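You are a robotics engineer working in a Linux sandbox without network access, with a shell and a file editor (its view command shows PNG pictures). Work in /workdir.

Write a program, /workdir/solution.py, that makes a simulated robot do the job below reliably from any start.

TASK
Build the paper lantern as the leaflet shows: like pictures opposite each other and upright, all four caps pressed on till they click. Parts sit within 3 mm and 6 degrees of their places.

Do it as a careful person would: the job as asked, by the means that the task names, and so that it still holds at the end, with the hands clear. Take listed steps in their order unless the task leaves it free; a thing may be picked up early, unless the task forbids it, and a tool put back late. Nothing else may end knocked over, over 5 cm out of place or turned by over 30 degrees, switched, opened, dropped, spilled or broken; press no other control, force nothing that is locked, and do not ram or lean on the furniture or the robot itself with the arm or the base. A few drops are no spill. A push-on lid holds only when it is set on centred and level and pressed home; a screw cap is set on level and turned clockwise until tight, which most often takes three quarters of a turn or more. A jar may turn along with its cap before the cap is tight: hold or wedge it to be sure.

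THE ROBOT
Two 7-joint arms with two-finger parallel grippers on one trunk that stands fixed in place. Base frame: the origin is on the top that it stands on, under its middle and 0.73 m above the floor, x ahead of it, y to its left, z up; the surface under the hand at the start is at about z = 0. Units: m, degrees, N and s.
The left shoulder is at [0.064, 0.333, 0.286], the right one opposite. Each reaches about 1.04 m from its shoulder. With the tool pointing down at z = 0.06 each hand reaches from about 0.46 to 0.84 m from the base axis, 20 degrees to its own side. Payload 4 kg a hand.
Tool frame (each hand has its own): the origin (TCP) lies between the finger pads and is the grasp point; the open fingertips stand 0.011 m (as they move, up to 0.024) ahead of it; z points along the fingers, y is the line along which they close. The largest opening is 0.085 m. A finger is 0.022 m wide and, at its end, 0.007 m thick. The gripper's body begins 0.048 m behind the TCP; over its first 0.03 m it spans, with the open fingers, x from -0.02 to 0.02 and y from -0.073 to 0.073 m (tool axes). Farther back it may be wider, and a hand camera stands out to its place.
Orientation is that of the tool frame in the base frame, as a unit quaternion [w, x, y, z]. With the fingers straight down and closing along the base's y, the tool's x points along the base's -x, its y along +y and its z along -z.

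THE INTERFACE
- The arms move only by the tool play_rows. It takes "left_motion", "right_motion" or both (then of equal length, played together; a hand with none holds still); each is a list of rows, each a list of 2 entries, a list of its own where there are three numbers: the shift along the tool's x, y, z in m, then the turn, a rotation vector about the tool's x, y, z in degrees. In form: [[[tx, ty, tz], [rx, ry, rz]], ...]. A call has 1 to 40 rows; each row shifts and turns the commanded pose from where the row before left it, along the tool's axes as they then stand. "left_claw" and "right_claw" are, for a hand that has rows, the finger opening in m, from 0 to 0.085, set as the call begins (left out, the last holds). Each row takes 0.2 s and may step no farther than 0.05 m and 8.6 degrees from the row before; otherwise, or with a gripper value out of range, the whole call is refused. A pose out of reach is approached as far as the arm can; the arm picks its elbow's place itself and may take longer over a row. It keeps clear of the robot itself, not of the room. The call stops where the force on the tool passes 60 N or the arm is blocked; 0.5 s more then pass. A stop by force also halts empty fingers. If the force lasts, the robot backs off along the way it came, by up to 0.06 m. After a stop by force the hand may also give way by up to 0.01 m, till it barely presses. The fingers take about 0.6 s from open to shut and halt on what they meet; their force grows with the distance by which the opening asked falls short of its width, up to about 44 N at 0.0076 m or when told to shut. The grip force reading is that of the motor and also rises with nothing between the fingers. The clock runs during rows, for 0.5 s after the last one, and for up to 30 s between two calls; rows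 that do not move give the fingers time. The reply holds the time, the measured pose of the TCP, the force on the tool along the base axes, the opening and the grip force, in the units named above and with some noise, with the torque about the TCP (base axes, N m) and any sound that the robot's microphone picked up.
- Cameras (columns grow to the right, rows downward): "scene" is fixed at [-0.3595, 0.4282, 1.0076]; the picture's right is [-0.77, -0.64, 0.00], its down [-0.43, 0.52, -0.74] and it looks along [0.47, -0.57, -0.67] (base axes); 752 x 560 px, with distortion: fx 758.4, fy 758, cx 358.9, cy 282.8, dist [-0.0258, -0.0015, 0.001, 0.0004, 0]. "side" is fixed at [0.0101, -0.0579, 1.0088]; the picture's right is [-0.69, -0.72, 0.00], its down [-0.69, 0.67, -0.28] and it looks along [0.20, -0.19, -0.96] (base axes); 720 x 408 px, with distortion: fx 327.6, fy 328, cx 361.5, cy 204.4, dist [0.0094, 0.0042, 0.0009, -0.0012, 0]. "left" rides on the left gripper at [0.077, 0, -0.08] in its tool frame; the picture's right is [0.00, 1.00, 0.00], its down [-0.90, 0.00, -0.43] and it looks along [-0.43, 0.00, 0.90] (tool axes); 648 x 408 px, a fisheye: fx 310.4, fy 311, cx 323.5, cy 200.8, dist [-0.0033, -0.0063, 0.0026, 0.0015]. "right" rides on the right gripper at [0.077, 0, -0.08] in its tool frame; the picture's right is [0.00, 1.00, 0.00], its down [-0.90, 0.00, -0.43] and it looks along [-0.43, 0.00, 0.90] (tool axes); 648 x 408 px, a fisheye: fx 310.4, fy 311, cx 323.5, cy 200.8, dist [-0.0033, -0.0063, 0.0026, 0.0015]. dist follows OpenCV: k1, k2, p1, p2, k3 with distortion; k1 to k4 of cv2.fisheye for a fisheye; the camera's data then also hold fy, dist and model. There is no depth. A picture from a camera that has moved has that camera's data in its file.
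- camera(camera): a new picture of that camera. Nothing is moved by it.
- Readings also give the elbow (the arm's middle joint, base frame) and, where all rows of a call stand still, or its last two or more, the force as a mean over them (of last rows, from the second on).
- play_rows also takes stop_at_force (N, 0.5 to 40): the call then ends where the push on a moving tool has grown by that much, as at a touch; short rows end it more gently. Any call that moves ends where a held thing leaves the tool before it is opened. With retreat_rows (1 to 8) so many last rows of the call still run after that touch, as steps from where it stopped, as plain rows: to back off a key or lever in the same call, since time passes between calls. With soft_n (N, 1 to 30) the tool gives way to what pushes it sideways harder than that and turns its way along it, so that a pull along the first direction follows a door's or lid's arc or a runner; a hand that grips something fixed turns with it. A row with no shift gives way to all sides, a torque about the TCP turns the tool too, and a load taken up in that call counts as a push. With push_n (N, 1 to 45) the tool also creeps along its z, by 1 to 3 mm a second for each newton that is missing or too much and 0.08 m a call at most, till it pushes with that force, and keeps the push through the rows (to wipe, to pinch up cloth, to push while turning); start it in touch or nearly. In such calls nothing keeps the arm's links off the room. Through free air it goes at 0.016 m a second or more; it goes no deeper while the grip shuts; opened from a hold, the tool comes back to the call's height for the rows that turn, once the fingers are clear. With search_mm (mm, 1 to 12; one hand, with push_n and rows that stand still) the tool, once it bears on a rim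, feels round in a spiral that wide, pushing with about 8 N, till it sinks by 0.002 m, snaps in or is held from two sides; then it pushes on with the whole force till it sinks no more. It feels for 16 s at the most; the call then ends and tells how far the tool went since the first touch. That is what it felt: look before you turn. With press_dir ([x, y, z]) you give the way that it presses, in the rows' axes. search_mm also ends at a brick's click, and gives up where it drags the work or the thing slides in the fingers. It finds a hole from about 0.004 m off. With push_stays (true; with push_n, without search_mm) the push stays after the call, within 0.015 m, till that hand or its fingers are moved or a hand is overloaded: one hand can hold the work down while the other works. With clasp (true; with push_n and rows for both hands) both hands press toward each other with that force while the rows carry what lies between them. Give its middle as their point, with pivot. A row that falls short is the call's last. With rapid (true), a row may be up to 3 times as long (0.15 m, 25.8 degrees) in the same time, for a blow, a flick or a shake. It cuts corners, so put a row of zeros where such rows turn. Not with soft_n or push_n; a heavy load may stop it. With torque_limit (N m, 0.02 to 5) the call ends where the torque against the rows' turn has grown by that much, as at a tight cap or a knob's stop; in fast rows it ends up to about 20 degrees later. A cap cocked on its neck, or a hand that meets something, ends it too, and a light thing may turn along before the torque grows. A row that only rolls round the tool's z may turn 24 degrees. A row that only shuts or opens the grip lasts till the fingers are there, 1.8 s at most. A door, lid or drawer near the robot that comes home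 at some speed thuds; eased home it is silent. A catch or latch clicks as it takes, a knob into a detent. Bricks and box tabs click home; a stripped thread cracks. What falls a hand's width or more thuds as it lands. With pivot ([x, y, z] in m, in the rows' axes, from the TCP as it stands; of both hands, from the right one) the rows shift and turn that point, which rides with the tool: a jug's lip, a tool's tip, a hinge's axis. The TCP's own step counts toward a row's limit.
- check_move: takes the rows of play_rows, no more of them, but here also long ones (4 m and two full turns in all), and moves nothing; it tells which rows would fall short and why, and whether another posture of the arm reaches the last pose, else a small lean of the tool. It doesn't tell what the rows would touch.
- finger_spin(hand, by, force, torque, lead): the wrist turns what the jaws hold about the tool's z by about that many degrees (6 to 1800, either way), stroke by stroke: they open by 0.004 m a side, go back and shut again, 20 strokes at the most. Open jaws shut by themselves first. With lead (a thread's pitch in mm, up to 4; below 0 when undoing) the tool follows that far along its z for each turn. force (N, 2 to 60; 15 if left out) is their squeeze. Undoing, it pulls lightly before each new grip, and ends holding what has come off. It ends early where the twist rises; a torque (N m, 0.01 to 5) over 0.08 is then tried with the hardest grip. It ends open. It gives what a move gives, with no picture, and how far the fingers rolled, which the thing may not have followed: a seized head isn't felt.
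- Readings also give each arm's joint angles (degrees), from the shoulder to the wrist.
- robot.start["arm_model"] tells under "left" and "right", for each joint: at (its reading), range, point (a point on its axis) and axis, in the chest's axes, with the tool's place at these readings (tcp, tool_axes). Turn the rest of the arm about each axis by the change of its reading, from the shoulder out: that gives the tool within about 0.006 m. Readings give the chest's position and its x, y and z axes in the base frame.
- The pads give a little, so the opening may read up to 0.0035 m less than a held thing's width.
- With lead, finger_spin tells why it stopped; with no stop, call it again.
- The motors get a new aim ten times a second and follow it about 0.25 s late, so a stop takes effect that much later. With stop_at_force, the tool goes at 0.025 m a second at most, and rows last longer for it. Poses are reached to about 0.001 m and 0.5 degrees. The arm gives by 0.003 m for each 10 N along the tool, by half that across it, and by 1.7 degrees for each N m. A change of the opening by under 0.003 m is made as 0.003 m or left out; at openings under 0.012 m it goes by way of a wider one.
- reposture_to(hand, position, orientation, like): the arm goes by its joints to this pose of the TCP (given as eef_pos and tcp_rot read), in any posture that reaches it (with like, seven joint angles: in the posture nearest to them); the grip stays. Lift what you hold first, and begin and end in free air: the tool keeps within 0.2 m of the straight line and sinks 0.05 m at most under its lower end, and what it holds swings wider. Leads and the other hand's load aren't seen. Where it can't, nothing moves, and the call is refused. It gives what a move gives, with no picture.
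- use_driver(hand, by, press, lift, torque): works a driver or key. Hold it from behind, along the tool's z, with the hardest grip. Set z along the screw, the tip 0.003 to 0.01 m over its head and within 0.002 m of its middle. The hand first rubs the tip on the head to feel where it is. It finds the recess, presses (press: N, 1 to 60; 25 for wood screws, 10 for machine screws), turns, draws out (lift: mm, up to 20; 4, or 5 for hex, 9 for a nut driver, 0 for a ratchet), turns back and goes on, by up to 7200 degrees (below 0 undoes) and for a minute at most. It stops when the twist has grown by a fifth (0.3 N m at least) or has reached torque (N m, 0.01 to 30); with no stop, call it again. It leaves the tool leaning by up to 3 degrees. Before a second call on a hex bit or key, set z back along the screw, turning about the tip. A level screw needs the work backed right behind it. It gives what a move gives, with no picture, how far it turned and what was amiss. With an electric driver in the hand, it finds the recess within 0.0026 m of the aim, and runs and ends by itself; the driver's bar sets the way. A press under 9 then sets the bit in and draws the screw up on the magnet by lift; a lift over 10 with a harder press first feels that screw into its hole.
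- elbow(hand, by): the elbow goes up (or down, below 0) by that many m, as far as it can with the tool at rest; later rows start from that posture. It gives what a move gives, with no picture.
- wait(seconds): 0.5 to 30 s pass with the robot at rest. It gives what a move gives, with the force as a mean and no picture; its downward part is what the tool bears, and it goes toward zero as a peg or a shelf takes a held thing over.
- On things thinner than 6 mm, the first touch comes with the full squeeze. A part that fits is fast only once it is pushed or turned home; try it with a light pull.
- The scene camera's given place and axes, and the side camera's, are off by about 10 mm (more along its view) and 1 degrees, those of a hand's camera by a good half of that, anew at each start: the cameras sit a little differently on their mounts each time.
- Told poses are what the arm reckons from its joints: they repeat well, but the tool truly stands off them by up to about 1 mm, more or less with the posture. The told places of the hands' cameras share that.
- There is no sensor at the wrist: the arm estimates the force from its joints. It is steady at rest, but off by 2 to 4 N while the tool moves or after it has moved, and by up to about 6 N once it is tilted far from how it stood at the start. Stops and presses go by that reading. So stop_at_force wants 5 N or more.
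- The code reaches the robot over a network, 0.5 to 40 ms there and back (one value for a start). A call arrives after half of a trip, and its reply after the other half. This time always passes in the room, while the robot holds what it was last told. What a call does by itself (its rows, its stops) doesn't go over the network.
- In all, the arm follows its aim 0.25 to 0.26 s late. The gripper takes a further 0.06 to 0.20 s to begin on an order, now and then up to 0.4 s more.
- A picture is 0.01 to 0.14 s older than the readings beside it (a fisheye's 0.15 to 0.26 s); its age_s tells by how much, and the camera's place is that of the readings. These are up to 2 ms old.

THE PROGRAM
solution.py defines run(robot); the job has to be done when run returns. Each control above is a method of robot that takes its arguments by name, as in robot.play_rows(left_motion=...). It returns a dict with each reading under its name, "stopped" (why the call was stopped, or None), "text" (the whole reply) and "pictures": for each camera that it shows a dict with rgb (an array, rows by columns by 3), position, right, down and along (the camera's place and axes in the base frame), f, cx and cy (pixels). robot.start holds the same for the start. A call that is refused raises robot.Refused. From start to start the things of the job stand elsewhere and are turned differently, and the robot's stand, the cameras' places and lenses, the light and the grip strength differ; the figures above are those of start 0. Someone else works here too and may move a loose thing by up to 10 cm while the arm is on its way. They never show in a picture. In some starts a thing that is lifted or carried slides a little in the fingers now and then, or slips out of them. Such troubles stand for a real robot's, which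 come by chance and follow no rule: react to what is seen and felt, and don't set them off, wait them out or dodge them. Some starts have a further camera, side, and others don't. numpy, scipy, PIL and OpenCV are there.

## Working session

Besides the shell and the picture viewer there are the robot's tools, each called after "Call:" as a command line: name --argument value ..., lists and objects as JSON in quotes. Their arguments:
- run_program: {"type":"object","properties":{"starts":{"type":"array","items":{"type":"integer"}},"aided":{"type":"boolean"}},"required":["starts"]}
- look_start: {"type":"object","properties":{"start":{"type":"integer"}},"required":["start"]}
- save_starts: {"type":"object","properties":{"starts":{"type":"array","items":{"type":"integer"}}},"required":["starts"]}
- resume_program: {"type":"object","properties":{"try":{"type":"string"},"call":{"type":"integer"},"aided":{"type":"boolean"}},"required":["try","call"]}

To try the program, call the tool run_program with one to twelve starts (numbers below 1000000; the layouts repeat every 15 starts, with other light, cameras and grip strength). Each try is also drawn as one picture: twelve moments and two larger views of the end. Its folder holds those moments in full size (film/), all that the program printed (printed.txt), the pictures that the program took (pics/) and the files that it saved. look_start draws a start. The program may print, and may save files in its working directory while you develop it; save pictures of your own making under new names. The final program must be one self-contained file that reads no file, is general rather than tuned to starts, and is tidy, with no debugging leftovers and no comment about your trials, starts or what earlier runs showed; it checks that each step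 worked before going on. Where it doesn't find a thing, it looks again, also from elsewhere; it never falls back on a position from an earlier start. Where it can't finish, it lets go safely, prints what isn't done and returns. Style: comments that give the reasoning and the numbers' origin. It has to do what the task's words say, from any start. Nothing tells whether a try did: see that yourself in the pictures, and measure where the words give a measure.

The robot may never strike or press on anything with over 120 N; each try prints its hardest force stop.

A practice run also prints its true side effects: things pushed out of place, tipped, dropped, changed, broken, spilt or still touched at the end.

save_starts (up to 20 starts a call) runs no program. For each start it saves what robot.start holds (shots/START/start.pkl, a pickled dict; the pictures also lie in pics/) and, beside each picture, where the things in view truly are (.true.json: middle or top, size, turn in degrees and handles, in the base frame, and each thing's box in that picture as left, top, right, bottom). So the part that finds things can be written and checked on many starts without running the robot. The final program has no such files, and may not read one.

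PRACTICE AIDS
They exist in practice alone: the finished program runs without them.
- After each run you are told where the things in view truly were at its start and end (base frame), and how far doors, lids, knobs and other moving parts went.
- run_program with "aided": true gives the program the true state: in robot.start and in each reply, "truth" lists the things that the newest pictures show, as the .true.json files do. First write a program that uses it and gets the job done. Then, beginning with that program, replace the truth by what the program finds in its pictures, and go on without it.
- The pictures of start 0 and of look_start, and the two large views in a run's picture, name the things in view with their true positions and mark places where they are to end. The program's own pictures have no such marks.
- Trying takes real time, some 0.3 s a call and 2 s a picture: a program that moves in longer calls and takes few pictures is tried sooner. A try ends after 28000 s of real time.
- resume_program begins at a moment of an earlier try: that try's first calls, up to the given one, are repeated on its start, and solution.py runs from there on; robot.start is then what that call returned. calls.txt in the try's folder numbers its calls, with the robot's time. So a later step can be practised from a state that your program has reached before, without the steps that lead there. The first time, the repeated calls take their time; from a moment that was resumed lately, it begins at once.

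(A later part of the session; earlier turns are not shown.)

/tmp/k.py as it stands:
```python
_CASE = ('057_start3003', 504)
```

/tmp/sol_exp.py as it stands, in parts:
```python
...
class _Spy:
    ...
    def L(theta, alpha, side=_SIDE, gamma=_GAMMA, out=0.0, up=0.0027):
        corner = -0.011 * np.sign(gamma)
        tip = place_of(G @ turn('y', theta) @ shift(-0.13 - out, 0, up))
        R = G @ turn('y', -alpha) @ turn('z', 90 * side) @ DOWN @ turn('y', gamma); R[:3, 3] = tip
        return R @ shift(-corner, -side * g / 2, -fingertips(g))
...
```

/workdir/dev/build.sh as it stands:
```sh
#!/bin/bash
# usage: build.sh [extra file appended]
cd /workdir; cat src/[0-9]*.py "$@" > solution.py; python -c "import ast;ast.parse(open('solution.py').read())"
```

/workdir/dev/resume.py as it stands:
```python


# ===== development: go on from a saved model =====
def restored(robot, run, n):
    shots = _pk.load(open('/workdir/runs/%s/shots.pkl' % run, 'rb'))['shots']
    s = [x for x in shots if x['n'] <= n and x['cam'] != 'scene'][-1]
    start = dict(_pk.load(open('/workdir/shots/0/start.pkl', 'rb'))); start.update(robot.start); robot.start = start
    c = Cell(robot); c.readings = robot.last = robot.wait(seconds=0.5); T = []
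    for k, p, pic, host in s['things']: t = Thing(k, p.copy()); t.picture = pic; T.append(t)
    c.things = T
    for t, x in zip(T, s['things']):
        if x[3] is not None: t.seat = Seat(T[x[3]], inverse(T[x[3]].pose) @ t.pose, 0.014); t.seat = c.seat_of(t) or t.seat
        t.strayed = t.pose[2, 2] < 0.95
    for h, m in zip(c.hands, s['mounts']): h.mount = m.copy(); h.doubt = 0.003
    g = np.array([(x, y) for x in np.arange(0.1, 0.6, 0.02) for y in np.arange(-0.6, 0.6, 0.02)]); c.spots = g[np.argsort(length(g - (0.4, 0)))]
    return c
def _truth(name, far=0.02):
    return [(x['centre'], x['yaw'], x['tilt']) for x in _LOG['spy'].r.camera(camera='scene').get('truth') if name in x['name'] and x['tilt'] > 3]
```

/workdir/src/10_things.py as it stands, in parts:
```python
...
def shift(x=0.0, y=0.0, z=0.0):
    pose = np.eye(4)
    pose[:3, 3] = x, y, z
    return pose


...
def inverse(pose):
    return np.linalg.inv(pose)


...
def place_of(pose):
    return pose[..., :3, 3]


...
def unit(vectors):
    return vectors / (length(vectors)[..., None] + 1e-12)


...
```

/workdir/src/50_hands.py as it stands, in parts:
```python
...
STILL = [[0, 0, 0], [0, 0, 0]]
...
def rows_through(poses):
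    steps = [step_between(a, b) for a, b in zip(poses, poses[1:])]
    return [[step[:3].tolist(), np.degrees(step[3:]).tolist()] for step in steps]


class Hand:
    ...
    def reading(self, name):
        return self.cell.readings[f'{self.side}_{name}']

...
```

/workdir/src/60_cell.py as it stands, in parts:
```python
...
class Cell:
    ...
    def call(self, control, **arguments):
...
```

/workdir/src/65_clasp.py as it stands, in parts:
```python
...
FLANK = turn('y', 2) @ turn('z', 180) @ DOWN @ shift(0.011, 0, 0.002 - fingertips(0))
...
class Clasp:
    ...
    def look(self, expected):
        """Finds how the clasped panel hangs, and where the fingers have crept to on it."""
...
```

```bash
cd /workdir && sed -n '636,643p' runs/075_start3003/calls.txt; awk '$1>=132 && $1<=138' runs/075_start3003/log.txt | cut -c1-190; cat > dev/exp18.py <<'EOF'

def _run(robot):
    cell = restored(robot, '075_start3003', 134); L, R = cell.hands
    def truth():
        T = robot.r.camera(camera='scene').get('truth')
        return [(x['centre'], x['yaw'], x['tilt']) for x in T if ('panel' in x['name'] and 'rack' not in x['name'] and x['centre'][1] > 0.05)]
    tips = lambda: [place_of(h.tool @ inverse(FLANK)) for h in cell.hands]
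    x = unit((tips()[0] - tips()[1]) * (1, 1, 0)); y = np.cross((0, 0, 1), x); F = np.array([x, y, (0, 0, 1)]); o = np.mean(tips(), 0) * (1, 1, 0)
    def show(w): print(w, *[np.round(F @ (t - o) * 1e3, 1) for t in tips()], *[np.round(F @ h.reading('contact_force'), 1) for h in cell.hands], truth())
    def both(gap=0, z=0, n=1, side=0):
        cell.call('play_rows', **{h.side + '_motion': rows_through([shift(*(k / n * (s * gap * x + side * y + (0, 0, z)))) @ h.tool for k in range(n + 1)]) + [STILL] * 2 for h, s in zip(cell.hands, (1, -1))})
    show('start'); L.look(); R.look()
    for n in range(9): both(gap=0.001); show('out')
    L.look(); R.look(); both(z=0.03, n=4); show('up')
EOF
dev/build.sh dev/trace.py dev/resume.py dev/exp18.py
```

```text
636 811.5 s play_rows
637 811.5 s camera
638 811.6 s camera
639 814.3 s play_rows
640 818.4 s play_rows
641 820.0 s play_rows
642 820.0 s camera
643 824.1 s play_rows
132 811.5 l move<g<swing_down<stand_up<_standing 5 [ 0.  -2.9  0.1]  -> [0.4126, 0.2176, 0.2526] lean 2.9 yaw 61.6 F [3.2, 6.6, -0.2] op 0.0 21.4 q [5, 15, -14, 101, 3, 68, -82] 
135 814.3 l move<g<stand_up<_standing<choose 10 [-0.1 59.9 -2.6]  -> [0.4658, 0.1891, 0.2523] lean 3.0 yaw 61.7 F [0.9, 5.9, -0.1] op 0.0 21.9 q [9, 22, -14, 90, 4, 71, -85] 
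136 818.4 l move<g<stand_up<_standing<choose 18 [  4.3   5.4 122.4]  -> [0.4653, 0.1894, 0.13] lean 3.1 yaw 61.9 F [3.1, 5.4, 3.2] op 0.0 21.6 q [9, 31, -13, 102, 7, 51, -87] 
137 820.0 l move<g<stand_up<_standing<choose 5 [10.   0.  -0.3]  -> [0.4688, 0.195, 0.1295] lean 3.3 yaw 61.7 F [-1.2, 0.0, -0.4] op 0.0 23.7 q [8, 31, -14, 101, 7, 51, -86] 
138 824.1 l move<g<stand_up<_standing<choose 18 [  -4.3   -5.4 -122.4]  -> [0.4689, 0.1941, 0.253] lean 3.3 yaw 61.7 F [-0.9, 1.5, -0.6] op 0.0 23.6 q [8, 22, -14, 90, 4, 71, -84] 
```

Call:
resume_program --try "075_start3003" --call 640 --aided true

```text
start 3003: the program ran to its end; ended at 832 s after 27 calls; force stops 0; side effects: none; picture: runs/076_start3003/film.png
truly, at the start (base frame, m): lantern base middle [0.468, 0.016, 0.013], turned 157.0 degrees; battery candle middle [0.621, -0.165, 0.036], turned -122.0 degrees; grooved post middle [0.37, 0.16, 0.095], turned 90.0 degrees; grooved post middle [0.37, 0.21, 0.095], turned -180.0 degrees; grooved post middle [0.37, 0.26, 0.095], turned 90.0 degrees; grooved post middle [0.37, 0.31, 0.095], turned 0.0 degrees; toadstool panel middle [0.506, -0.322, 0.071], turned 57.0 degrees; fir panel middle [0.468, -0.297, 0.071], turned 57.0 degrees; toadstool panel middle [0.393, -0.249, 0.071], turned 57.0 degrees; fir panel middle [0.431, -0.273, 0.071], turned 57.0 degrees; crown frame middle [0.51, 0.35, 0.006], turned 96.0 degrees; post cap middle [0.639, 0.172, 0.011], turned 50.0 degrees; post cap middle [0.618, -0.009, 0.011], turned 107.0 degrees; post cap middle [0.409, -0.129, 0.011], turned -164.0 degrees; post cap middle [0.636, 0.055, 0.011], turned 165.0 degrees; panel rack middle [0.451, -0.286, 0.014], turned 57.0 degrees
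truly, at the end (base frame, m): lantern base middle [0.468, 0.016, 0.013], turned 157.0 degrees; battery candle middle [0.469, 0.016, 0.052], turned -86.0 degrees; grooved post middle [0.497, -0.061, 0.097], turned 67.0 degrees; grooved post middle [0.437, 0.092, 0.097], turned -115.0 degrees; grooved post middle [0.544, 0.046, 0.097], turned 157.0 degrees; grooved post middle [0.391, -0.014, 0.097], turned -23.0 degrees; toadstool panel middle [0.496, 0.141, 0.018], turned 43.0 degrees; fir panel middle [0.465, -0.295, 0.071], turned 58.0 degrees; toadstool panel middle [0.521, -0.007, 0.091], turned 66.0 degrees; fir panel middle [0.426, -0.271, 0.071], turned 58.0 degrees; crown frame middle [0.51, 0.35, 0.006], turned 96.0 degrees; post cap middle [0.639, 0.172, 0.011], turned 50.0 degrees; post cap middle [0.618, -0.009, 0.011], turned 107.0 degrees; post cap middle [0.409, -0.129, 0.011], turned -164.0 degrees; post cap middle [0.636, 0.055, 0.011], turned 165.0 degrees; post rack middle [0.369, 0.235, 0.012], turned 89.0 degrees
```

```bash
cd /workdir && d=$(ls -d runs/* | tail -1); grep -v "^END\|^ *$\|look panel" $d/printed.txt | cut -c1-200; ls $d/pics | grep png | tr '\n' ' '
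```

```text
start [ 51.8  -0.  106.9] [-51.8  -0.  106.1] [ 6.8 -0.4  3.9] [-6.1  1.6  1.3] [([0.425, 0.138, 0.082], 62.0, 27)]
out [ 52.2   0.8 107. ] [-51.7   0.2 106.2] [ 4.9 -0.2  3.3] [-4.5  1.1  0.9] [([0.425, 0.139, 0.082], 62.0, 27)]
out [ 51.6   0.3 106.5] [-52.6   0.4 105.7] [3.4 0.6 2.1] [-2.7  0.9  0.7] [([0.424, 0.138, 0.082], 62.0, 27)]
out [ 51.7   0.4 106.4] [-52.6   0.4 106.7] [1.9 1.5 1.9] [-1.2  1.5  1. ] [([0.424, 0.138, 0.083], 62.0, 27)]
out [ 52.6   0.2 106.6] [-53.1   0.8 106.8] [1.  1.9 1.4] [0.  1.8 0.1] [([0.492, 0.131, 0.022], 40.0, 86)]
out [ 53.5   0.  106.4] [-54.1   1.2 106.6] [0.  1.4 0.9] [-0.5  0.4 -0.3] [([0.496, 0.141, 0.018], 43.0, 85)]
out [ 55.1   0.3 107. ] [-54.6   1.2 106.5] [0.4 1.5 1. ] [-0.6  1.3  0.2] [([0.496, 0.141, 0.018], 43.0, 85)]
out [ 56.    0.  106.8] [-55.8   1.2 106.6] [-0.2  1.   1.1] [ 0.3  0.9 -0.3] [([0.496, 0.141, 0.018], 43.0, 85)]
out [ 57.    0.9 106.9] [-56.9   0.3 106.4] [-0.8  0.2  0.6] [-0.1  1.1 -0.3] [([0.496, 0.141, 0.018], 43.0, 85)]
out [ 58.4   0.5 106.8] [-57.8   0.7 106.8] [-1.2  0.3  0.7] [ 0.   0.8 -0.4] [([0.496, 0.141, 0.018], 43.0, 85)]
up [ 57.9   0.4 137.1] [-58.4   0.9 136.7] [-0.7  2.  -1.4] [-0.2  2.1 -1.3] [([0.496, 0.141, 0.018], 43.0, 85)]
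real time 102 s, cpu 1 s
695_scene.png 696_left.png 697_right.png 699_scene.png 701_scene.png 703_scene.png 705_scene.png 707_scene.png 709_scene.png 711_scene.png 713_scene.png 715_scene.png 716_left.png 717_right.png 719_scene.png 720_scene.png 
```

```bash
cd /workdir && wc -l src/*.py && ls dev && ls runs | tail -5
```

```text
   288 src/10_things.py
   248 src/20_arms.py
   464 src/30_vision.py
   239 src/40_plans.py
   276 src/50_hands.py
   459 src/60_cell.py
   266 src/65_clasp.py
   393 src/70_job.py
  2633 total
45_panel_A.py
__pycache__
bench_find.py
bench_land.py
bench_slide.py
bf.sh
bl.sh
build.sh
cam0.py
case.sh
cases.py
clasp0.py
clasp_free.py
clasp_twist.py
common.py
drop.py
drop4.py
ed.py
exp10.py
exp11.py
exp12.py
exp13.py
exp14.py
exp15.py
exp16.py
exp17.py
exp18.py
exp2.py
exp3.py
exp4.py
exp5.py
exp6.py
exp7.py
exp8.py
exp9.py
exp_full_aided.py
exp_panel.py
extra_truth
falls.pkl
falls.py
feas.py
feas2.py
judge.py
lay
layouts.py
lib0.py
mont.py
plan_clasps.py
plan_why.py
raise0.py
raise1.py
resume.py
show.sh
slides.py
solution_ctx_start.py
solution_run048.py
src_v1
src_v2
trace.py
072_start3004
073_start3004
074_start3004
075_start3003
076_start3003
```

```bash
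cd /workdir && cat src/65_clasp.py
```

```text
# ----------------------------------------------------------------------------- standing a panel up

LEANS = np.arange(-70, 71, 10)      # of a clasping hand, about the line between the fingertips
APART = 0.035       # so far beside the panel, one hand can come or go without the other
# The tool, from where its fingers bear. It is splayed a little, so that they bear near their tips.
FLANK = turn('y', 2) @ turn('z', 180) @ DOWN @ shift(0.011, 0, 0.002 - fingertips(0))
TWISTS = np.array([(-20, 10), (-10, 20), (20, -10), (10, -20), (-30, 0), (0, 30), (30, 0), (0, -30)])


def between(start, end, count):
    """So many states of a clasp, evenly from one to another."""
    step = step_between(start[0], end[0])
    return [(start[0] @ nudge(share * step), *(a + share * (b - a) for a, b in zip(start[1:], end[1:])))
            for share in np.linspace(0, 1, count)]


class Clasp:
    """One way to stand up a panel that has fallen flat, where no finger can get under it.

    The shut fingers of both hands press their sides on two opposite edges, near one end. The panel
    is lifted and swung down. It is too thin to stand alone, so it is leant on a post of the
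    lantern, where one hand can take it as usual.
    A hub is a pose midway between the fingertips, with x toward the left hand and z up. A state
    is a hub, the leans of both hands, and the gap asked for between fingers and panel.
    """

    def __init__(self, cell, panel, yaw, inset, slant, height, flip):
        self.cell, self.thing, self.seat, self.height = cell, panel, None, height
        self.span, side = (PANEL_HEIGHT, PANEL_WIDTH) if yaw else (PANEL_WIDTH, PANEL_HEIGHT)
        self.line = shift(z=PANEL_HEIGHT / 2) @ turn('y', yaw) @ shift(z=side / 2 - inset) @ turn('z', flip)
        self.hub, self.sense = panel.pose @ self.line @ turn('x', -self.tilt), np.sign(self.tilt)
        self.slant = slant * self.sense         # the tilt at which it will lean
        # The hub of the leaning panel, from the foot of what it leans on; x points away from that.
        self.propped = (shift(0.004 + inset * np.sin(np.radians(slant)), 0, (side - inset) * np.cos(np.radians(slant)))
                        @ turn('z', -90 * self.sense))
        self.swing = self.standing = None       # the hubs at which it is swung down and let go
        self.first = self.ready = self.twisted = None       # leans: at the table, and at both ends of a twist
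        self.range = None               # by so many degrees both hands can turn on from ready
        self.state = None               # as last commanded

    @property
    def tilt(self):
        """Degrees by which the panel is swung out from hanging straight down."""
        line = self.thing.pose @ self.line
        return np.degrees(np.arctan2(line[2, 1], line[2, 2]))

    @property
    def landing(self):
        return self.standing @ turn('x', self.slant) @ inverse(self.line)

    @property
    def cost(self):
        """Mainly the degrees by which the panel has to slip between the fingers, as it creeps toward their tips."""
        slip = abs(self.tilt - self.slant) - self.range - self.sense * np.mean(self.first - self.ready)
        return (slip + 0.3 * length(self.first - self.ready) + 15 * (self.twisted == self.ready).any()
                + 0.1 * apart(self.hub, self.swing)[1])

    def tools(self, hub, leans, gap):
        return [hub @ turn('x', lean) @ turn('z', yaw) @ shift(self.span / 2 + gap) @ FLANK
                for lean, yaw in zip(leans, (0, 180))]

    def over(self, hub):
        """A level hub over another, at the height at which the panel is carried and swung."""
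        return on_table(*hub[:2, 3], yaw_of(hub), self.height)

    # ---------------------------------------------------------------------------------- planning

    def free(self, leans, *stops):
        """For each left lean with each right one, whether both arms are free at all stops, each a hub and a gap."""
        free, balls = np.ones([len(some) for some in leans], bool), hand_balls(0)
        for hub, gap in stops:
            arms = []
            for axis, hand, tools in zip((1, 0), self.cell.hands, self.tools(hub, leans, gap)):
                allowed = hand.room([self.thing], planning=True).allows(tools, balls, 0)
                allowed &= gaps_to([self.thing], carry(tools, balls[:, :3]), balls[:, 3], table=False).min(1) > -0.002
                free &= np.expand_dims(allowed & ~np.array([hand.avoids(tool) for tool in tools]), axis)
                arms.append(hand.arm.balls(hand.arm.solve(tools), balls))
            if not free.any():
                break
            (left, radii), (right, _) = arms
            for at in map(tuple, np.argwhere(free)):
                free[at] = (length(left[at[0], :, None] - right[at[1]]) - radii[:, None] - radii).min() > 0.005
        return free

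    def pairs(self, *stops):
        """The leans of both hands that are free at all stops."""
        return {tuple(pair) for pair in LEANS[np.argwhere(self.free(np.array([LEANS] * 2), *stops))].tolist()}

    def clear(self, lines):
        """How far the panel is from other things, for poses of the line between the fingertips."""
        skin = carry(inverse(self.line), self.thing.skin())
        return gaps_to(self.cell.hands[0].room([self.thing]).things, carry(lines, skin), 0, table=False).min(-1)

    def spots(self):
        """Hubs at which the panel leans on the outer edge of a post, off its middle to leave room for a finger."""
        hubs = np.array([self.cell.base.pose @ turn('z', yaw) @ shift(CORNER + 0.01, CORNER + 0.01) @ turn('z', bearing)
                         @ shift(y=aside) @ self.propped for yaw, bearing, aside in
                         itertools.product(QUARTERS, range(5, 90, 20), (-0.025, 0.025))])
        hubs = hubs[np.abs(wrap(yaw_of(hubs) - yaw_of(self.hub))) < 130]
        return hubs[self.clear(hubs @ turn('x', self.slant)) > 0]

    def options(self):
        """For each spot, its best few ways, as copies of this clasp. The carry is not tested here."""
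        high = self.over(self.hub)
        firsts = self.pairs(*((shift(z=z) @ self.hub, 0.004) for z in (0.003, 0.05)), (high, 0), (high, APART))
        firsts = [np.array(pair) for pair in firsts if max(map(abs, pair)) <= 50]
        for self.standing in self.spots() if firsts else ():
            lasts = self.pairs((self.standing, 0.008), (self.over(self.standing), 0.008))
            ways = [copy.copy(self) for out in (0.06, 0.12) if lasts for _ in self.swings(firsts, lasts, out)]
            yield from sorted(ways, key=lambda way: way.cost)[:12:4]

    def swings(self, firsts, lasts, out):
        """Takes on each way to swing the panel down so far out from its spot, where the hands can have the lasts.

        The panel may come down by 20 degrees more than is needed, so their turn has to be able to end early.
        """
        self.swing = self.over(self.standing) @ shift(y=self.sense * out)
        if self.clear(self.swing @ turn('x', np.linspace(self.slant, 100 * self.sense, 6))).min() > 0.005:
            swung = self.pairs((self.swing, 0))
            for self.ready, self.range in itertools.product(map(np.array, swung), (30, 40, 50, 60)):
                way = [tuple(self.ready - self.sense * turned) for turned in range(0, self.range + 1, 10)]
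                twisted = [pair for pair in self.ready + TWISTS if tuple(pair) in swung]
                if twisted and swung.issuperset(way) and lasts.issuperset(way[-3:]):
                    self.twisted = twisted[0]
                    self.first = min(firsts, key=lambda pair: length(pair - self.ready - 20 * self.sense))
                    yield

    def carried(self):
        """States from over the lying panel to where it is swung."""
        return between((self.over(self.hub), self.first, 0), (self.swing, self.ready, 0), 9)

    def can_carry(self):
        """On the way the hands take their new leans, and the panel may turn with either of them."""
        states, tilt = self.carried()[1:], self.tilt
        lines = np.array([hub @ turn('x', tilt + leans - self.first) for hub, leans, _ in states])
        return self.clear(lines).min() > 0.002 and all(self.free(leans[:, None], (hub, 0)) for hub, leans, _ in states)

    # ------------------------------------------------------------------------------------ moving

    def rows(self, states):
        ways = zip(*(self.tools(*state) for state in states))
        return {f'{hand.side}_motion': rows_through(way) for hand, way in zip(self.cell.hands, ways)}

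    def can_follow(self, states):
        return 'every row is in reach' in self.cell.robot.check_move(**self.rows(states))['text']

    def move(self, hub=None, leans=None, gap=None):
        """Moves both hands as one. The arms are soft, so the squeeze is set by the gap that is asked for."""
        start = self.state
        self.state = end = tuple(old if new is None else new for old, new in zip(start, (hub, leans, gap)))
        step = step_between(start[0], end[0])
        count = int(max(length(step[:3]) / 0.008, np.degrees(length(step[3:])) / 2.5,
                        np.abs(end[1] - start[1]).max() / 3, abs(end[2] - start[2]) / 0.004))
        if self.cell.call('play_rows', **self.rows(between(start, end, min(count, 36) + 2) + [end] * 2))['stopped']:
            raise Trouble(f'the hands were stopped at the panel: {self.cell.readings["stopped"]}')

    @property
    def squeeze(self):
        """The force with which the hands press toward each other."""
        left, right = (np.array(hand.reading('contact_force')) for hand in self.cell.hands)
        return (left - right) @ self.state[0][:3, 0] / 2

    @property
    def slack(self):
        """By how much the fingers are farther apart than the panel is wide."""
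        left, right = (place_of(hand.tool @ inverse(FLANK)) for hand in self.cell.hands)
        return (left - right) @ self.state[0][:3, 0] - self.span

    def come(self):
        """Brings the hands over the panel, one after the other, and looks whether it is still there."""
        cell, last = self.cell, self.ready - self.sense * self.range
        self.state = self.over(self.hub), self.first, APART
        stops = [self.state, (self.hub, self.first, 0), *self.carried(), (self.swing, self.twisted, 0),
                 *between((self.swing, self.ready, 0), (self.swing, last, 0), 4), (self.standing, last, 0)]
        try:
            for hand, tool in zip(cell.hands, self.tools(*self.state)):
                hand.go(tool, 0, alone=hand is cell.hands[0])
                hand.settle(tool)
            if not self.can_follow(stops):
                raise OutOfReach('the arms cannot clasp the panel that way')
        except OutOfReach:
            for hand, tool in zip(cell.hands, self.tools(*self.state)):
                hand.barred.append(tool)
            raise
        if not cell.verify([hand.steady_look() for hand in cell.hands], self.thing):
            raise Trouble('the panel is not where it was')
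        self.hub = self.thing.pose @ self.line @ turn('x', -self.tilt)

    def take(self):
        """Sets the fingers down beside the panel, and closes in till they stop coming and 4 mm more on each side."""
        self.move(gap=0.005)
        self.move(shift(z=0.015) @ self.hub)
        for hand, tool in zip(self.cell.hands, self.tools(self.hub, self.first, 0.005)):
            hand.settle(shift(z=0.008) @ tool)
            hand.creep(shift(z=-0.006) @ tool, 2)
        self.state = self.hub, self.first, 0.005
        while self.slack - 2 * self.state[2] < 0.008 or self.slack > 0.002:
            if self.slack < -0.004 or self.squeeze > 15:
                raise Trouble('the panel is not between the hands')
            self.move(gap=self.state[2] - 0.001)

    def look(self, expected):
        """Finds how the clasped panel hangs, and where the fingers have crept to on it."""
        panel, hub, views = self.thing, self.state[0], [hand.look() for hand in self.cell.hands]
        ways = [(hub @ turn('x', tilt) @ inverse(self.line), (0.001, 0.003, 0.003, 8, 2, 2), 12)
                for tilt in (expected, *self.sense * np.arange(-10, 155, 12))]
        if best_fit(views, [panel], self.cell.things, ways, ways[0][0] @ self.line, bonus=0.03) < 0.4:
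            raise Trouble('the panel is not between the hands')
        self.line = inverse(panel.pose) @ hub @ turn('x', self.tilt)

    def can_end(self, leans):
        """Whether the hands can turn on to these leans and then bring the panel to its spot."""
        hubs = self.swing, self.over(self.standing), self.standing
        return self.free(leans[:, None], *((hub, 0) for hub in hubs)) and self.can_follow(
            [*between(self.state, (self.swing, leans, 0), 4), *((hub, leans, 0) for hub in hubs[1:])])

    def swing_down(self):
        """Friction keeps the clasped panel from swinging down, and the wrists can turn it part of the way only.

        But while the hands twist against each other their frictions cancel, and under a squeeze of
        7 N it sinks by about 20 degrees a stroke. Tells whether it came to its slant.
        """
        self.look(self.tilt + np.mean(self.ready - self.first))
        for _ in range(8):
            last = self.ready - self.tilt + self.slant
            if abs(self.tilt - self.slant) < self.range + 20 and self.can_end(last):
                self.move(leans=last)
                self.look(self.slant)
                break
            while self.squeeze > 6.5 and self.state[2] < -0.002:
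                self.move(gap=self.state[2] + 0.0005)
            self.move(leans=self.twisted)
            self.move(leans=self.ready)
            self.look(self.tilt - 20 * self.sense)
        return abs(self.tilt - self.slant) < 6

    def stand_up(self):
        self.cell.doubted = self.thing.middle
        self.come()
        try:
            self.take()
            self.move(self.over(self.hub))
            self.move(self.swing, self.ready)
            if not self.swing_down():
                self.cell.hands[0].barred.append(self.tools(self.swing, self.ready, 0)[0])
                self.move(leans=self.ready)
                self.move(self.over(self.hub), self.first)
                self.move(shift(z=0.012) @ self.hub)
                raise Trouble('the panel would not swing down and was laid back')
            self.move(self.over(self.standing))
            self.move(shift(z=0.002 - self.thing.lowest) @ self.state[0])
            self.thing.pose = self.state[0] @ turn('x', self.tilt) @ inverse(self.line)
            self.cell.doubted = self.thing.middle
        finally:
            self.move(gap=0.008)
            self.move(self.over(self.state[0]))


def clasps(cell, panel):
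    """The ways to stand a panel up: on its foot, or else on a side, from where one hand can still turn it upright."""
    for yaw, inset in itertools.product((0, 90, -90), (0.02, 0.04)):
        options = [option for way in itertools.product((20, 12), (0.15, 0.23), (0, 180))
                   for option in Clasp(cell, panel, yaw, inset, *way).options()]
        yield from filter(Clasp.can_carry, sorted(options, key=lambda option: option.cost))
```

```bash
cd /workdir && cat src/70_job.py
```

```text
# --------------------------------------------------------------------------------------- building

# The leaflet's steps: the kind of part, its picture, and which of the base's seats for that kind it takes.
STEPS = [('candle', None, [0]), ('post', None, [0, 1, 2, 3]), ('panel', 'toadstool', [0, 2]), ('panel', 'fir', [1, 3]),
         ('crown', None, [0]), ('cap', None, [0, 1, 2, 3])]
# How a part may be off between the pads, which leave it free in their own plane only.
IN_HAND = (0.0007, 0.0003, 0.001, 0.3, 1.2, 0)
TURNED = (0.001, 0.0003, 0.0005, 0.3, 4, 0)         # its height is known by touch
SLID = (0.004, 0.0003, 0.006, 0.3, 6, 0)
# Where a part is tried in turn, along the tool's x and y. The second try is set on the rim on purpose: that
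# tells how far the part has slid. The camera judges x less well, as it looks at the part from that side.
RETRIES = [(0, 0), (0, 0.007), (0, 0), (0.0015, 0), (-0.0015, 0), (0, 0.0012), (0, -0.0012), (0.003, 0), (-0.003, 0)]
PATIENCE = 30       # mishaps after which the job is given up


class Builder:
    def __init__(self, cell):
        self.cell, self.base = cell, cell.base
        self.clicked = []           # caps that were heard to click
        self.silent = []            # caps, once for each press that gave no click
        self.move = None            # the move under way
        self.aim = None             # the tool pose that it is making for
        self.refused_by = []        # hosts that the part in hand would not go into
        self.misses = 0             # how often in a row a part seemed to be out of its place
        self.missed = []            # parts in the lantern, once for each time that they were gone for in vain

    def build(self):
        for _ in range(PATIENCE):
            try:
                self.recover()
                while self.undone():
                    self.advance()
                return self.check_lantern()
            except Trouble as trouble:
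                print('Going on after this:', trouble)
                self.note(trouble)
        raise Stuck('too many things went wrong')

    def undone(self):
        """The steps that are not done, each as a name, its loose parts and its free seats."""
        taken, steps = [thing.seat for thing in self.cell.things], []
        for kind, picture, numbers in STEPS:
            seats = [self.base.seats[kind][number] for number in numbers]
            parts = [part for part in self.cell.all(kind) if part.picture == picture]
            placed = [part for part in parts if part.seat in seats]
            if kind == 'cap' and (unpressed := [cap for cap in placed if not cap.built_in]):
                steps.append(('press the caps', unpressed, []))
            if len(placed) < len(seats):
                steps.append((' '.join(filter(None, ('put in', str(len(seats) - len(placed)), picture, kind))),
                              [part for part in parts if part not in placed],
                              [seat for seat in seats if seat not in taken]))
        return steps

    def advance(self):
        _, parts, seats = self.undone()[0]
        if not parts:
            raise Stuck('a part is missing')
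        if not seats:
            return self.press(parts[0])
        for part in self.cell.family(self.base)[1:]:
            part.built_in |= part.kind != 'cap' and part.seat in self.base.seats[part.kind]
        move = self.move = self.choose(parts, seats)
        if move.hand.held is None:
            self.fetch(move)
        self.deliver(move)
        self.move = None
        self.check_part(move)

    # ------------------------------------------------------------------------------ choosing

    def choose(self, parts, seats):
        """The next move. A part that has strayed or sits askew comes first, as it may be in the way of the rest."""
        cell = self.cell
        held = [[hand.held] for hand in cell.hands if hand.held is not None]
        first = [part for part in parts if part.host is self.base or part.strayed]
        for some in held or [[part] for part in first] + [[part for part in parts if part not in first]]:
            if some and some[0].host is self.base and self.missed.count(some[0]) > 2:
                self.leave(some[0], seats)
            if some and (move := self.plan(some, seats, some[0] in parts)):
                return move
        part = (held or [first or parts])[0][0]
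        if self.refused_by or any(hand.barred for hand in cell.hands):
            for failures in (self.refused_by, *(hand.barred for hand in cell.hands)):
                failures.clear()
            raise Trouble(f'every way with the {part.kind} has failed once')
        if part.host is self.base:
            self.leave(part, seats)
        if not part.strayed:
            part.strayed = True
            raise Trouble(f'none of the usual grips serves for the {part.kind}')
        for clasp in clasps(cell, part) if part.kind == 'panel' and not held else ():
            if self.leads_on(clasp, seats, 1) or self.leads_on(clasp, seats, 2):
                clasp.stand_up()
                raise Trouble('the panel had to be stood up')
        if part.host is None and not held and self.shove(part):
            cell.lose(part)
            raise Trouble(f'the {part.kind} lay awkwardly and had to be pushed aside')
        raise Stuck(f'neither arm can bring the {part.kind} to its place')

    def leave(self, part, seats):
        """Gives up on a part that seems askew in the lantern; the last check tells whether it really is."""
        part.seat = min(seats, key=lambda seat: length(place_of(seat.pose) - part.place))
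        raise Trouble(f'the {part.kind} cannot be gripped again and stays as it is')

    def plan(self, parts, seats, wanted):
        """A move straight into the lantern if there is one, else to where the part can be gripped anew."""
        move = best_move(self.cell.hands, parts, seats) if wanted and self.base not in self.refused_by else None
        for further in (1, 2) if wanted else (0,):
            move = move or next(filter(None, (self.way_down(part, seats, further) for part in parts)), None)
        return move

    def way_down(self, part, seats=(), further=0, upright=False):
        """The best move that sets a part down outside the lantern, or None.

        If further is given, so many more moves at most have to bring it on to one of the seats. A
        post that lies awkwardly needs two: it is laid where it can be stood up in its rack.
        """
        spare = [seat for seat in self.cell.spare_seats(part) if seat.host not in self.refused_by
                 and (seat.pose[2, 2] > 0.9 or not upright)]
        moves = filter(None, (next(moves, None) for moves in offers_for(self.cell.hands, part, spare)))
        moves = sorted(moves, key=lambda move: move.cost + 90 * (move.goal[2, 2] < 0.9)
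                       + 150 * length(place_of(move.goal) - part.place))
        return next((move for move in moves
                     if (not further or self.leads_on(move, seats, further)) and move.path() is not None), None)

    def leads_on(self, move, seats, further):
        """Whether a part could go on to one of the seats from where a move leaves it."""
        cell, things, there = self.cell, self.cell.things, Thing(move.thing.kind, move.landing, move.seat)
        cell.things, there.strayed = [there if thing is move.thing else thing for thing in things], move.thing.strayed
        onward = (self.way_down(there, seats, further - 1, upright=True) if further > 1
                  else best_move(cell.hands, [there], seats))
        cell.things = things
        return onward is not None

    # ----------------------------------------------------------------------------- one part

    def shove(self, part):
        """Pushes a part to where the hands have more room, and tells whether there was a way to do so."""
        for push, hand in itertools.product(pushes_for(self.cell.hands, part, self.cell.table), self.cell.hands):
            for over, behind, *_, end, risen in ways_to_push(hand, part, push)[:4]:
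                try:
                    hand.go(over, 0)
                except OutOfReach:
                    continue
                if hand.can_follow([behind, end, risen]):
                    self.cell.doubted = part.place
                    if not hand.feel(behind, 8):
                        hand.feel(end, 10)
                    hand.straight(shift(z=0.05) @ hand.tool, 0.015)
                    return True
        return False

    def fetch(self, move):
        cell, hand, thing, handling = self.cell, move.hand, move.thing, HANDLING[move.thing.kind]
        self.aim = thing.pose @ move.grip
        hand.go(self.aim @ shift(z=-handling.standoff), opening_for(thing))
        views, group = [hand.steady_look()], cell.family(thing.host or thing)
        score = best_fit(views, group, cell.things, [(group[0].pose, STEADY, 5), (group[0].pose, FLAT, 12)])
        if thing.host:
            ways = [(thing.pose, PLAY.get(thing.kind, SNUG), 5)]
            score = min(score, best_fit(views, [thing], cell.things, ways, thing.pose) + 0.15)
        # A poor picture must not outweigh a second look for ever.
        if score < 0.5 / (1 + 0.5 * self.misses) and filling(views, group, cell.things)[1] > SPECK:
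            self.misses += 1
            if thing.strayed and thing.host is None:        # it may lie in another attitude than was thought
                cell.lose(thing)
            raise Trouble(f'the {thing.kind} is not where it was')
        self.misses, self.aim = 0, thing.pose @ move.grip
        pick, rise = self.aim, lift_height(thing)
        if not hand.can_follow([pick, shift(z=rise) @ pick]):
            raise OutOfReach(f'the {hand.side} arm cannot take the {thing.kind} that way')
        path = move.path()
        if path is None or not hand.can_follow([pick, *thinned(np.vstack(path)), move.goal @ move.grip]):
            self.aim = move.goal @ move.grip
            raise OutOfReach(f'the {hand.side} arm cannot bring the {thing.kind} to its place that way')
        hand.settle(pick @ shift(z=-handling.standoff + 0.015))
        if hand.feel(pick, 8):
            hand.barred.append(pick)
            raise Trouble(f'the fingers met something on their way to the {thing.kind}')
        hand.settle(pick)
        hand.grasp(thing, move.grip)
        hand.straight(shift(z=rise) @ hand.tool, 0.015)
        self.look_at_held(hand)

    def look_at_held(self, hand, host=None, touched=False):
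        """Corrects how the held part sits in the fingers and, in the same picture, where its host stands.

        The camera sees the plane of the pads edge-on, so a slide and a turn look much alike. They
        are told apart only once the part has touched down, and given a free rein only then, or
        when the picture does not fit at all.
        """
        cell, thing, views = self.cell, hand.held, [hand.steady_look()]
        pads = hand.tool @ shift(z=0.011)
        frame = pads @ turn('y', np.degrees(np.arctan2(pads[2, 0], pads[2, 2])))
        turns = pads @ turn('y', (-5, 5, -12, 12, -25, 25, -45, 45)) @ inverse(pads)
        if touched:
            ways = [(slide @ thing.pose, TURNED, 12) for slide in (np.eye(4), *turns[:4])]
        else:
            ways = [(thing.pose, IN_HAND, 6)]
            ways += [(slide @ thing.pose, SLID, 12) for slide in (*turns[2:], shift(z=-0.005), shift(z=-0.014))]
        best_fit(views, [thing], cell.things, ways[:1] if thing.kind == 'cap' else ways, frame,
                 *((0.05, 0.9) if touched else (0.25, 0.5)))
        hand.grip = inverse(thing.pose) @ hand.tool
        if host is not None:
            ways = [(host.pose, (0.001, 0.001, 0, 0, 0, 0.5), 6), (host.pose, FLAT, 12)]
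            group = cell.family(host)
            if filling(views, group, cell.things)[1] > SPECK and best_fit(
                    views, group, cell.things, ways, bonus=0.25) < 0.35 / (1 + self.misses):
                self.misses += 1
                raise Trouble(f'the {host.kind} is not where it was')

    def deliver(self, move):
        hand, thing, handling = move.hand, move.thing, HANDLING[move.thing.kind]
        self.aim, clicks = move.goal @ hand.grip, self.cell.clicks
        self.check_hold(move)
        hand.go(shift(z=move.seat.entry + handling.hover) @ self.aim)
        self.check_hold(move)
        self.put_in(move)
        hand.held, thing.pose, thing.seat = None, move.landing, move.seat
        self.refused_by, self.misses = [], 0
        hand.set_fingers(handling.width + 0.014)
        hand.straight(hand.tool @ shift(z=-handling.standoff), 0.02)
        if thing.kind == 'cap' and thing.host is self.base and self.cell.clicks > clicks:
            self.clicked.append(thing)

    def check_hold(self, move):
        """Fingers that have closed further hold a cap by its dome, where it tilts: it has to be gripped anew."""
        if move.thing.kind == 'cap' and move.seat.host and move.hand.reading('opening') < move.hand.gripped - 0.0008:
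            self.refused_by.append(move.seat.host)
            raise Trouble('the cap has slid in the fingers')

    def put_in(self, move):
        """Lowers the held part into its seat until it touches. One that stops early is lifted and tried again.

        A cap is let go just above the bead of its pin, and pressed afterwards. A panel that catches by
        one corner turns in the fingers from about 6 N on and would prise the posts apart, so it creeps in.
        """
        hand, thing, seat, handling = move.hand, move.thing, move.seat, HANDLING[move.thing.kind]
        end = 0.003 if thing.kind == 'cap' and seat.host is self.base else (move.landing - move.goal)[2, 3] - 0.004
        for attempt, offset in enumerate(RETRIES):
            if attempt != 1:
                self.look_at_held(hand, seat.host, attempt > 1)
            home = shift(*hand.tool[:2, :2] @ offset) @ move.goal @ hand.grip
            hand.settle(shift(z=seat.entry + handling.hover) @ home)
            stopped = handling.sag > 0.01 and hand.feel(shift(z=seat.entry + 0.011) @ home, 8)
            if not stopped:
                hand.settle(shift(z=seat.entry + 0.011) @ home)
                stopped = thing.kind == 'panel' and hand.creep(shift(z=seat.entry - 0.007) @ home, 3 + 0.5 * attempt)
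            if not stopped:
                hand.feel(shift(z=end) @ home, handling.push)
            height = thing.place[2] - move.goal[2, 3]
            if seat.host is None or height < min(0.7 * seat.entry, handling.hover):
                return
            if height > seat.entry - 0.005:         # it stands on the rim, which tells how far it has slid
                end -= max(0, height - seat.entry) * (end < 0)
                thing.pose = shift(z=seat.entry - height) @ thing.pose
                hand.grip, height = inverse(thing.pose) @ hand.tool, seat.entry
            hand.straight(shift(z=seat.entry + handling.hover - height) @ hand.tool, 0.015)
        self.refused_by.append(seat.host)
        raise Trouble(f'the {thing.kind} does not go into the {seat.host.kind}')

    def press(self, cap):
        """Presses a cap home with the shut fingertips: in a grip it would ride up between the pads.

        A cap clicks at 14 to 21 N and sinks by 1.3 mm as it does. The arm gives about 0.6 mm for each newton.
        """
        cell, top = self.cell, cap.place + (0, 0, CAP_HEIGHT)
        hands = sorted(cell.hands, key=lambda hand: length(place_of(hand.tool) - top))
        hand = next((hand for hand in hands if hand.aim_at(top, fingertips(0) + 0.025, 0)), None)
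        if hand is None:
            raise Stuck('neither arm can press a cap')
        tool = hand.tool
        edge = np.clip(-0.05 * tool[2, :2], -0.007, 0.007)      # a leaning hand presses with its lower edge
        tool[:3, 3] = top - tool[:3, :3] @ (*edge, fingertips(0))
        hand.play([STILL] * 3, 0)
        hand.settle(shift(z=0.016) @ tool)
        clicks, sunk = cell.clicks, 0
        hand.feel(shift(z=0.005) @ tool, 8)
        hand.play([STILL] * 3)
        at_rest = hand.reading('contact_force')[2]
        while sunk < 0.04 and hand.tool[2, 3] > tool[2, 3] - 0.006:
            aim = tool.copy()
            aim[2, 3], sunk = hand.tool[2, 3] - 0.003, sunk + 0.003
            hand.play(rows_through([hand.tool, aim]) + [STILL] * 2)
            if cell.clicks > clicks and cap not in self.clicked:
                self.clicked.append(cap)
            if hand.reading('contact_force')[2] - at_rest > (24 if cap in self.clicked else 38):
                break
        bare = hand.tool[2, 3] < tool[2, 3] - 0.006
        hand.straight(shift(z=sunk + 0.03) @ hand.tool, 0.015)
        self.silent += [cap] * (cap not in self.clicked)
        cap.built_in = cap in self.clicked or self.silent.count(cap) > 2
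        if not cap.built_in:
            cell.doubted = cap.place
            if bare:
                cell.lose(cap)
            raise Trouble('the fingers met no cap' if bare else 'a cap did not click')

    # ------------------------------------------------------------------------------- checks

    def check_part(self, move):
        """Looks at a part that was let go, from above and from its outer side."""
        cell, thing, views = self.cell, move.thing, [move.hand.steady_look()]
        cell.doubted = thing.place
        if thing.kind == 'cap' and thing.host is None:      # let go from over the table, it may roll or tip
            cell.lose(thing)
            return cell.review(thing.place)
        if thing.host is self.base:
            x, y, _ = thing.middle - self.base.place
            outward = np.degrees(np.arctan2(y, x)) if np.hypot(x, y) > 0.02 else 180
            views += filter(None, [move.hand.view_of(thing.middle, 0.15, 45, outward)])
        checked = [thing.host] * (thing.host is not None) + [thing] * (thing not in self.clicked)
        if not all(cell.verify(views, each) for each in checked):
            raise Trouble(f'the {thing.kind} is not where it was put')
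        if move.seat.host is self.base and thing.seat is not move.seat:
            raise Trouble(f'the {thing.kind} does not sit right')
        cell.doubted = None

    def check_lantern(self):
        """Looks at the finished lantern from two corners, and gives what is amiss."""
        cell = self.cell
        views = cell.look_round(self.base.place + (0, 0, 0.1), 0.17, yaw_of(self.base.pose) + np.array([45, 225]), 55)
        amiss = ['a cap was not heard to click' for cap in cell.all('cap') if cap not in self.clicked]
        for part in cell.family(self.base):
            filled, pixels = filling(views, [part], cell.things)
            if pixels > SPECK and filled < 0.4 and part.kind != 'candle':     # the candle stands in the shade
                amiss.append(f'a {part.kind} does not show in its place')
            if part.host is self.base and not stands_in(part, part.seat):
                amiss.append(f'a {part.kind} sits askew')
            picture, upright = picture_on(views, part, cell.things) if part.kind == 'panel' else (None, 0)
            if picture not in (None, part.picture) or upright < -6:
                amiss.append(f'the place of an upright {part.picture} shows something else')
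        return amiss

    # ------------------------------------------------------------------------------ mishaps

    def note(self, trouble):
        """Learns from a move that failed: a pose is not tried again, or its place is looked at."""
        if self.move is not None and isinstance(trouble, OutOfReach):
            self.move.hand.barred.append(self.aim)
        elif self.move is not None:
            self.cell.doubted = self.move.thing.middle
            self.missed += [self.move.thing] * (self.move.thing.host is self.base)

    def recover(self):
        """Takes the hand out of the work the way that it came in, and brings the model up to date."""
        cell, move, self.move = self.cell, self.move, None
        if move is not None:
            hand, handling = move.hand, HANDLING[move.thing.kind]
            if hand.held is None:
                hand.set_fingers(max(hand.reading('opening'), handling.width + 0.014))
            ways_out = [hand.tool @ shift(z=-0.06)] * (hand.held is None) + [shift(z=0.03) @ hand.tool]
            free = hand.room().allows(np.array(ways_out), hand.tool_balls(), 0)
            if free.any():
                hand.straight(ways_out[free.argmax()], 0.015)
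        if cell.doubted is not None or cell.lost:
            cell.review(cell.lost[0][0].place if cell.doubted is None else cell.doubted)

    def put_away(self):
        """Sets down what is still in a hand: in a spare place, or else wherever it touches first."""
        for hand in self.cell.hands:
            try:
                self.refused_by = []
                if hand.held is not None and (move := self.way_down(hand.held)):
                    self.deliver(move)
            except Trouble as trouble:
                print('While setting a part down:', trouble)
            if hand.held is not None:
                hand.held = None
                hand.feel(shift(z=-hand.tool[2, 3]) @ hand.tool, 8)
                hand.set_fingers(hand.reading('opening') + 0.014)
                hand.straight(hand.tool @ shift(z=-0.06))


def run(robot):
    cell, builder = Cell(robot), None
    try:
        cell.survey()
        cell.inspect('post')
        cell.inspect('panel')
        builder = Builder(cell)
        amiss = builder.build()
        print('Not done: ' + ', '.join(amiss) if amiss else 'The lantern is built.')
    except (Trouble, Stuck) as reason:
        print('Cannot finish:', reason)
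        print('Not done:', ', '.join(step[0] for step in builder.undone()) if builder else 'all steps')
    try:
        if builder:
            builder.put_away()
        for hand in cell.hands:
            hand.park()
    except Trouble as trouble:
        print('The hands could not be taken clear:', trouble)
```

```bash
cd /workdir && cat dev/exp18.py; ls runs/076_start3003/pics | tail; cat dev/case.sh; cat dev/show.sh
```

```text
def _run(robot):
    cell = restored(robot, '075_start3003', 134); L, R = cell.hands
    def truth():
        T = robot.r.camera(camera='scene').get('truth')
        return [(x['centre'], x['yaw'], x['tilt']) for x in T if ('panel' in x['name'] and 'rack' not in x['name'] and x['centre'][1] > 0.05)]
    tips = lambda: [place_of(h.tool @ inverse(FLANK)) for h in cell.hands]
    x = unit((tips()[0] - tips()[1]) * (1, 1, 0)); y = np.cross((0, 0, 1), x); F = np.array([x, y, (0, 0, 1)]); o = np.mean(tips(), 0) * (1, 1, 0)
    def show(w): print(w, *[np.round(F @ (t - o) * 1e3, 1) for t in tips()], *[np.round(F @ h.reading('contact_force'), 1) for h in cell.hands], truth())
    def both(gap=0, z=0, n=1, side=0):
        cell.call('play_rows', **{h.side + '_motion': rows_through([shift(*(k / n * (s * gap * x + side * y + (0, 0, z)))) @ h.tool for k in range(n + 1)]) + [STILL] * 2 for h, s in zip(cell.hands, (1, -1))})
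    show('start'); L.look(); R.look()
    for n in range(9): both(gap=0.001); show('out')
    L.look(); R.look(); both(z=0.03, n=4); show('up')
715_scene.json
715_scene.png
716_left.json
716_left.png
717_right.json
717_right.png
719_scene.json
719_scene.png
720_scene.json
720_scene.png
#!/bin/bash
cd /workdir; echo "_CASE = ('$1', $2)" > /tmp/k.py; dev/build.sh dev/trace.py dev/resume.py dev/exp15.py /tmp/k.py
#!/bin/bash
d=$(ls -d /workdir/runs/* | tail -1); [ -n "$1" ] && d=$(ls -d /workdir/runs/$1*)
grep -v "^END\|^ *$\|find panel\|stops so far\|review\| move squeeze\|find cap\|on_crown\|look panel\| move set_down\| move swing\|confirm" $d/printed.txt | cut -c1-170
```

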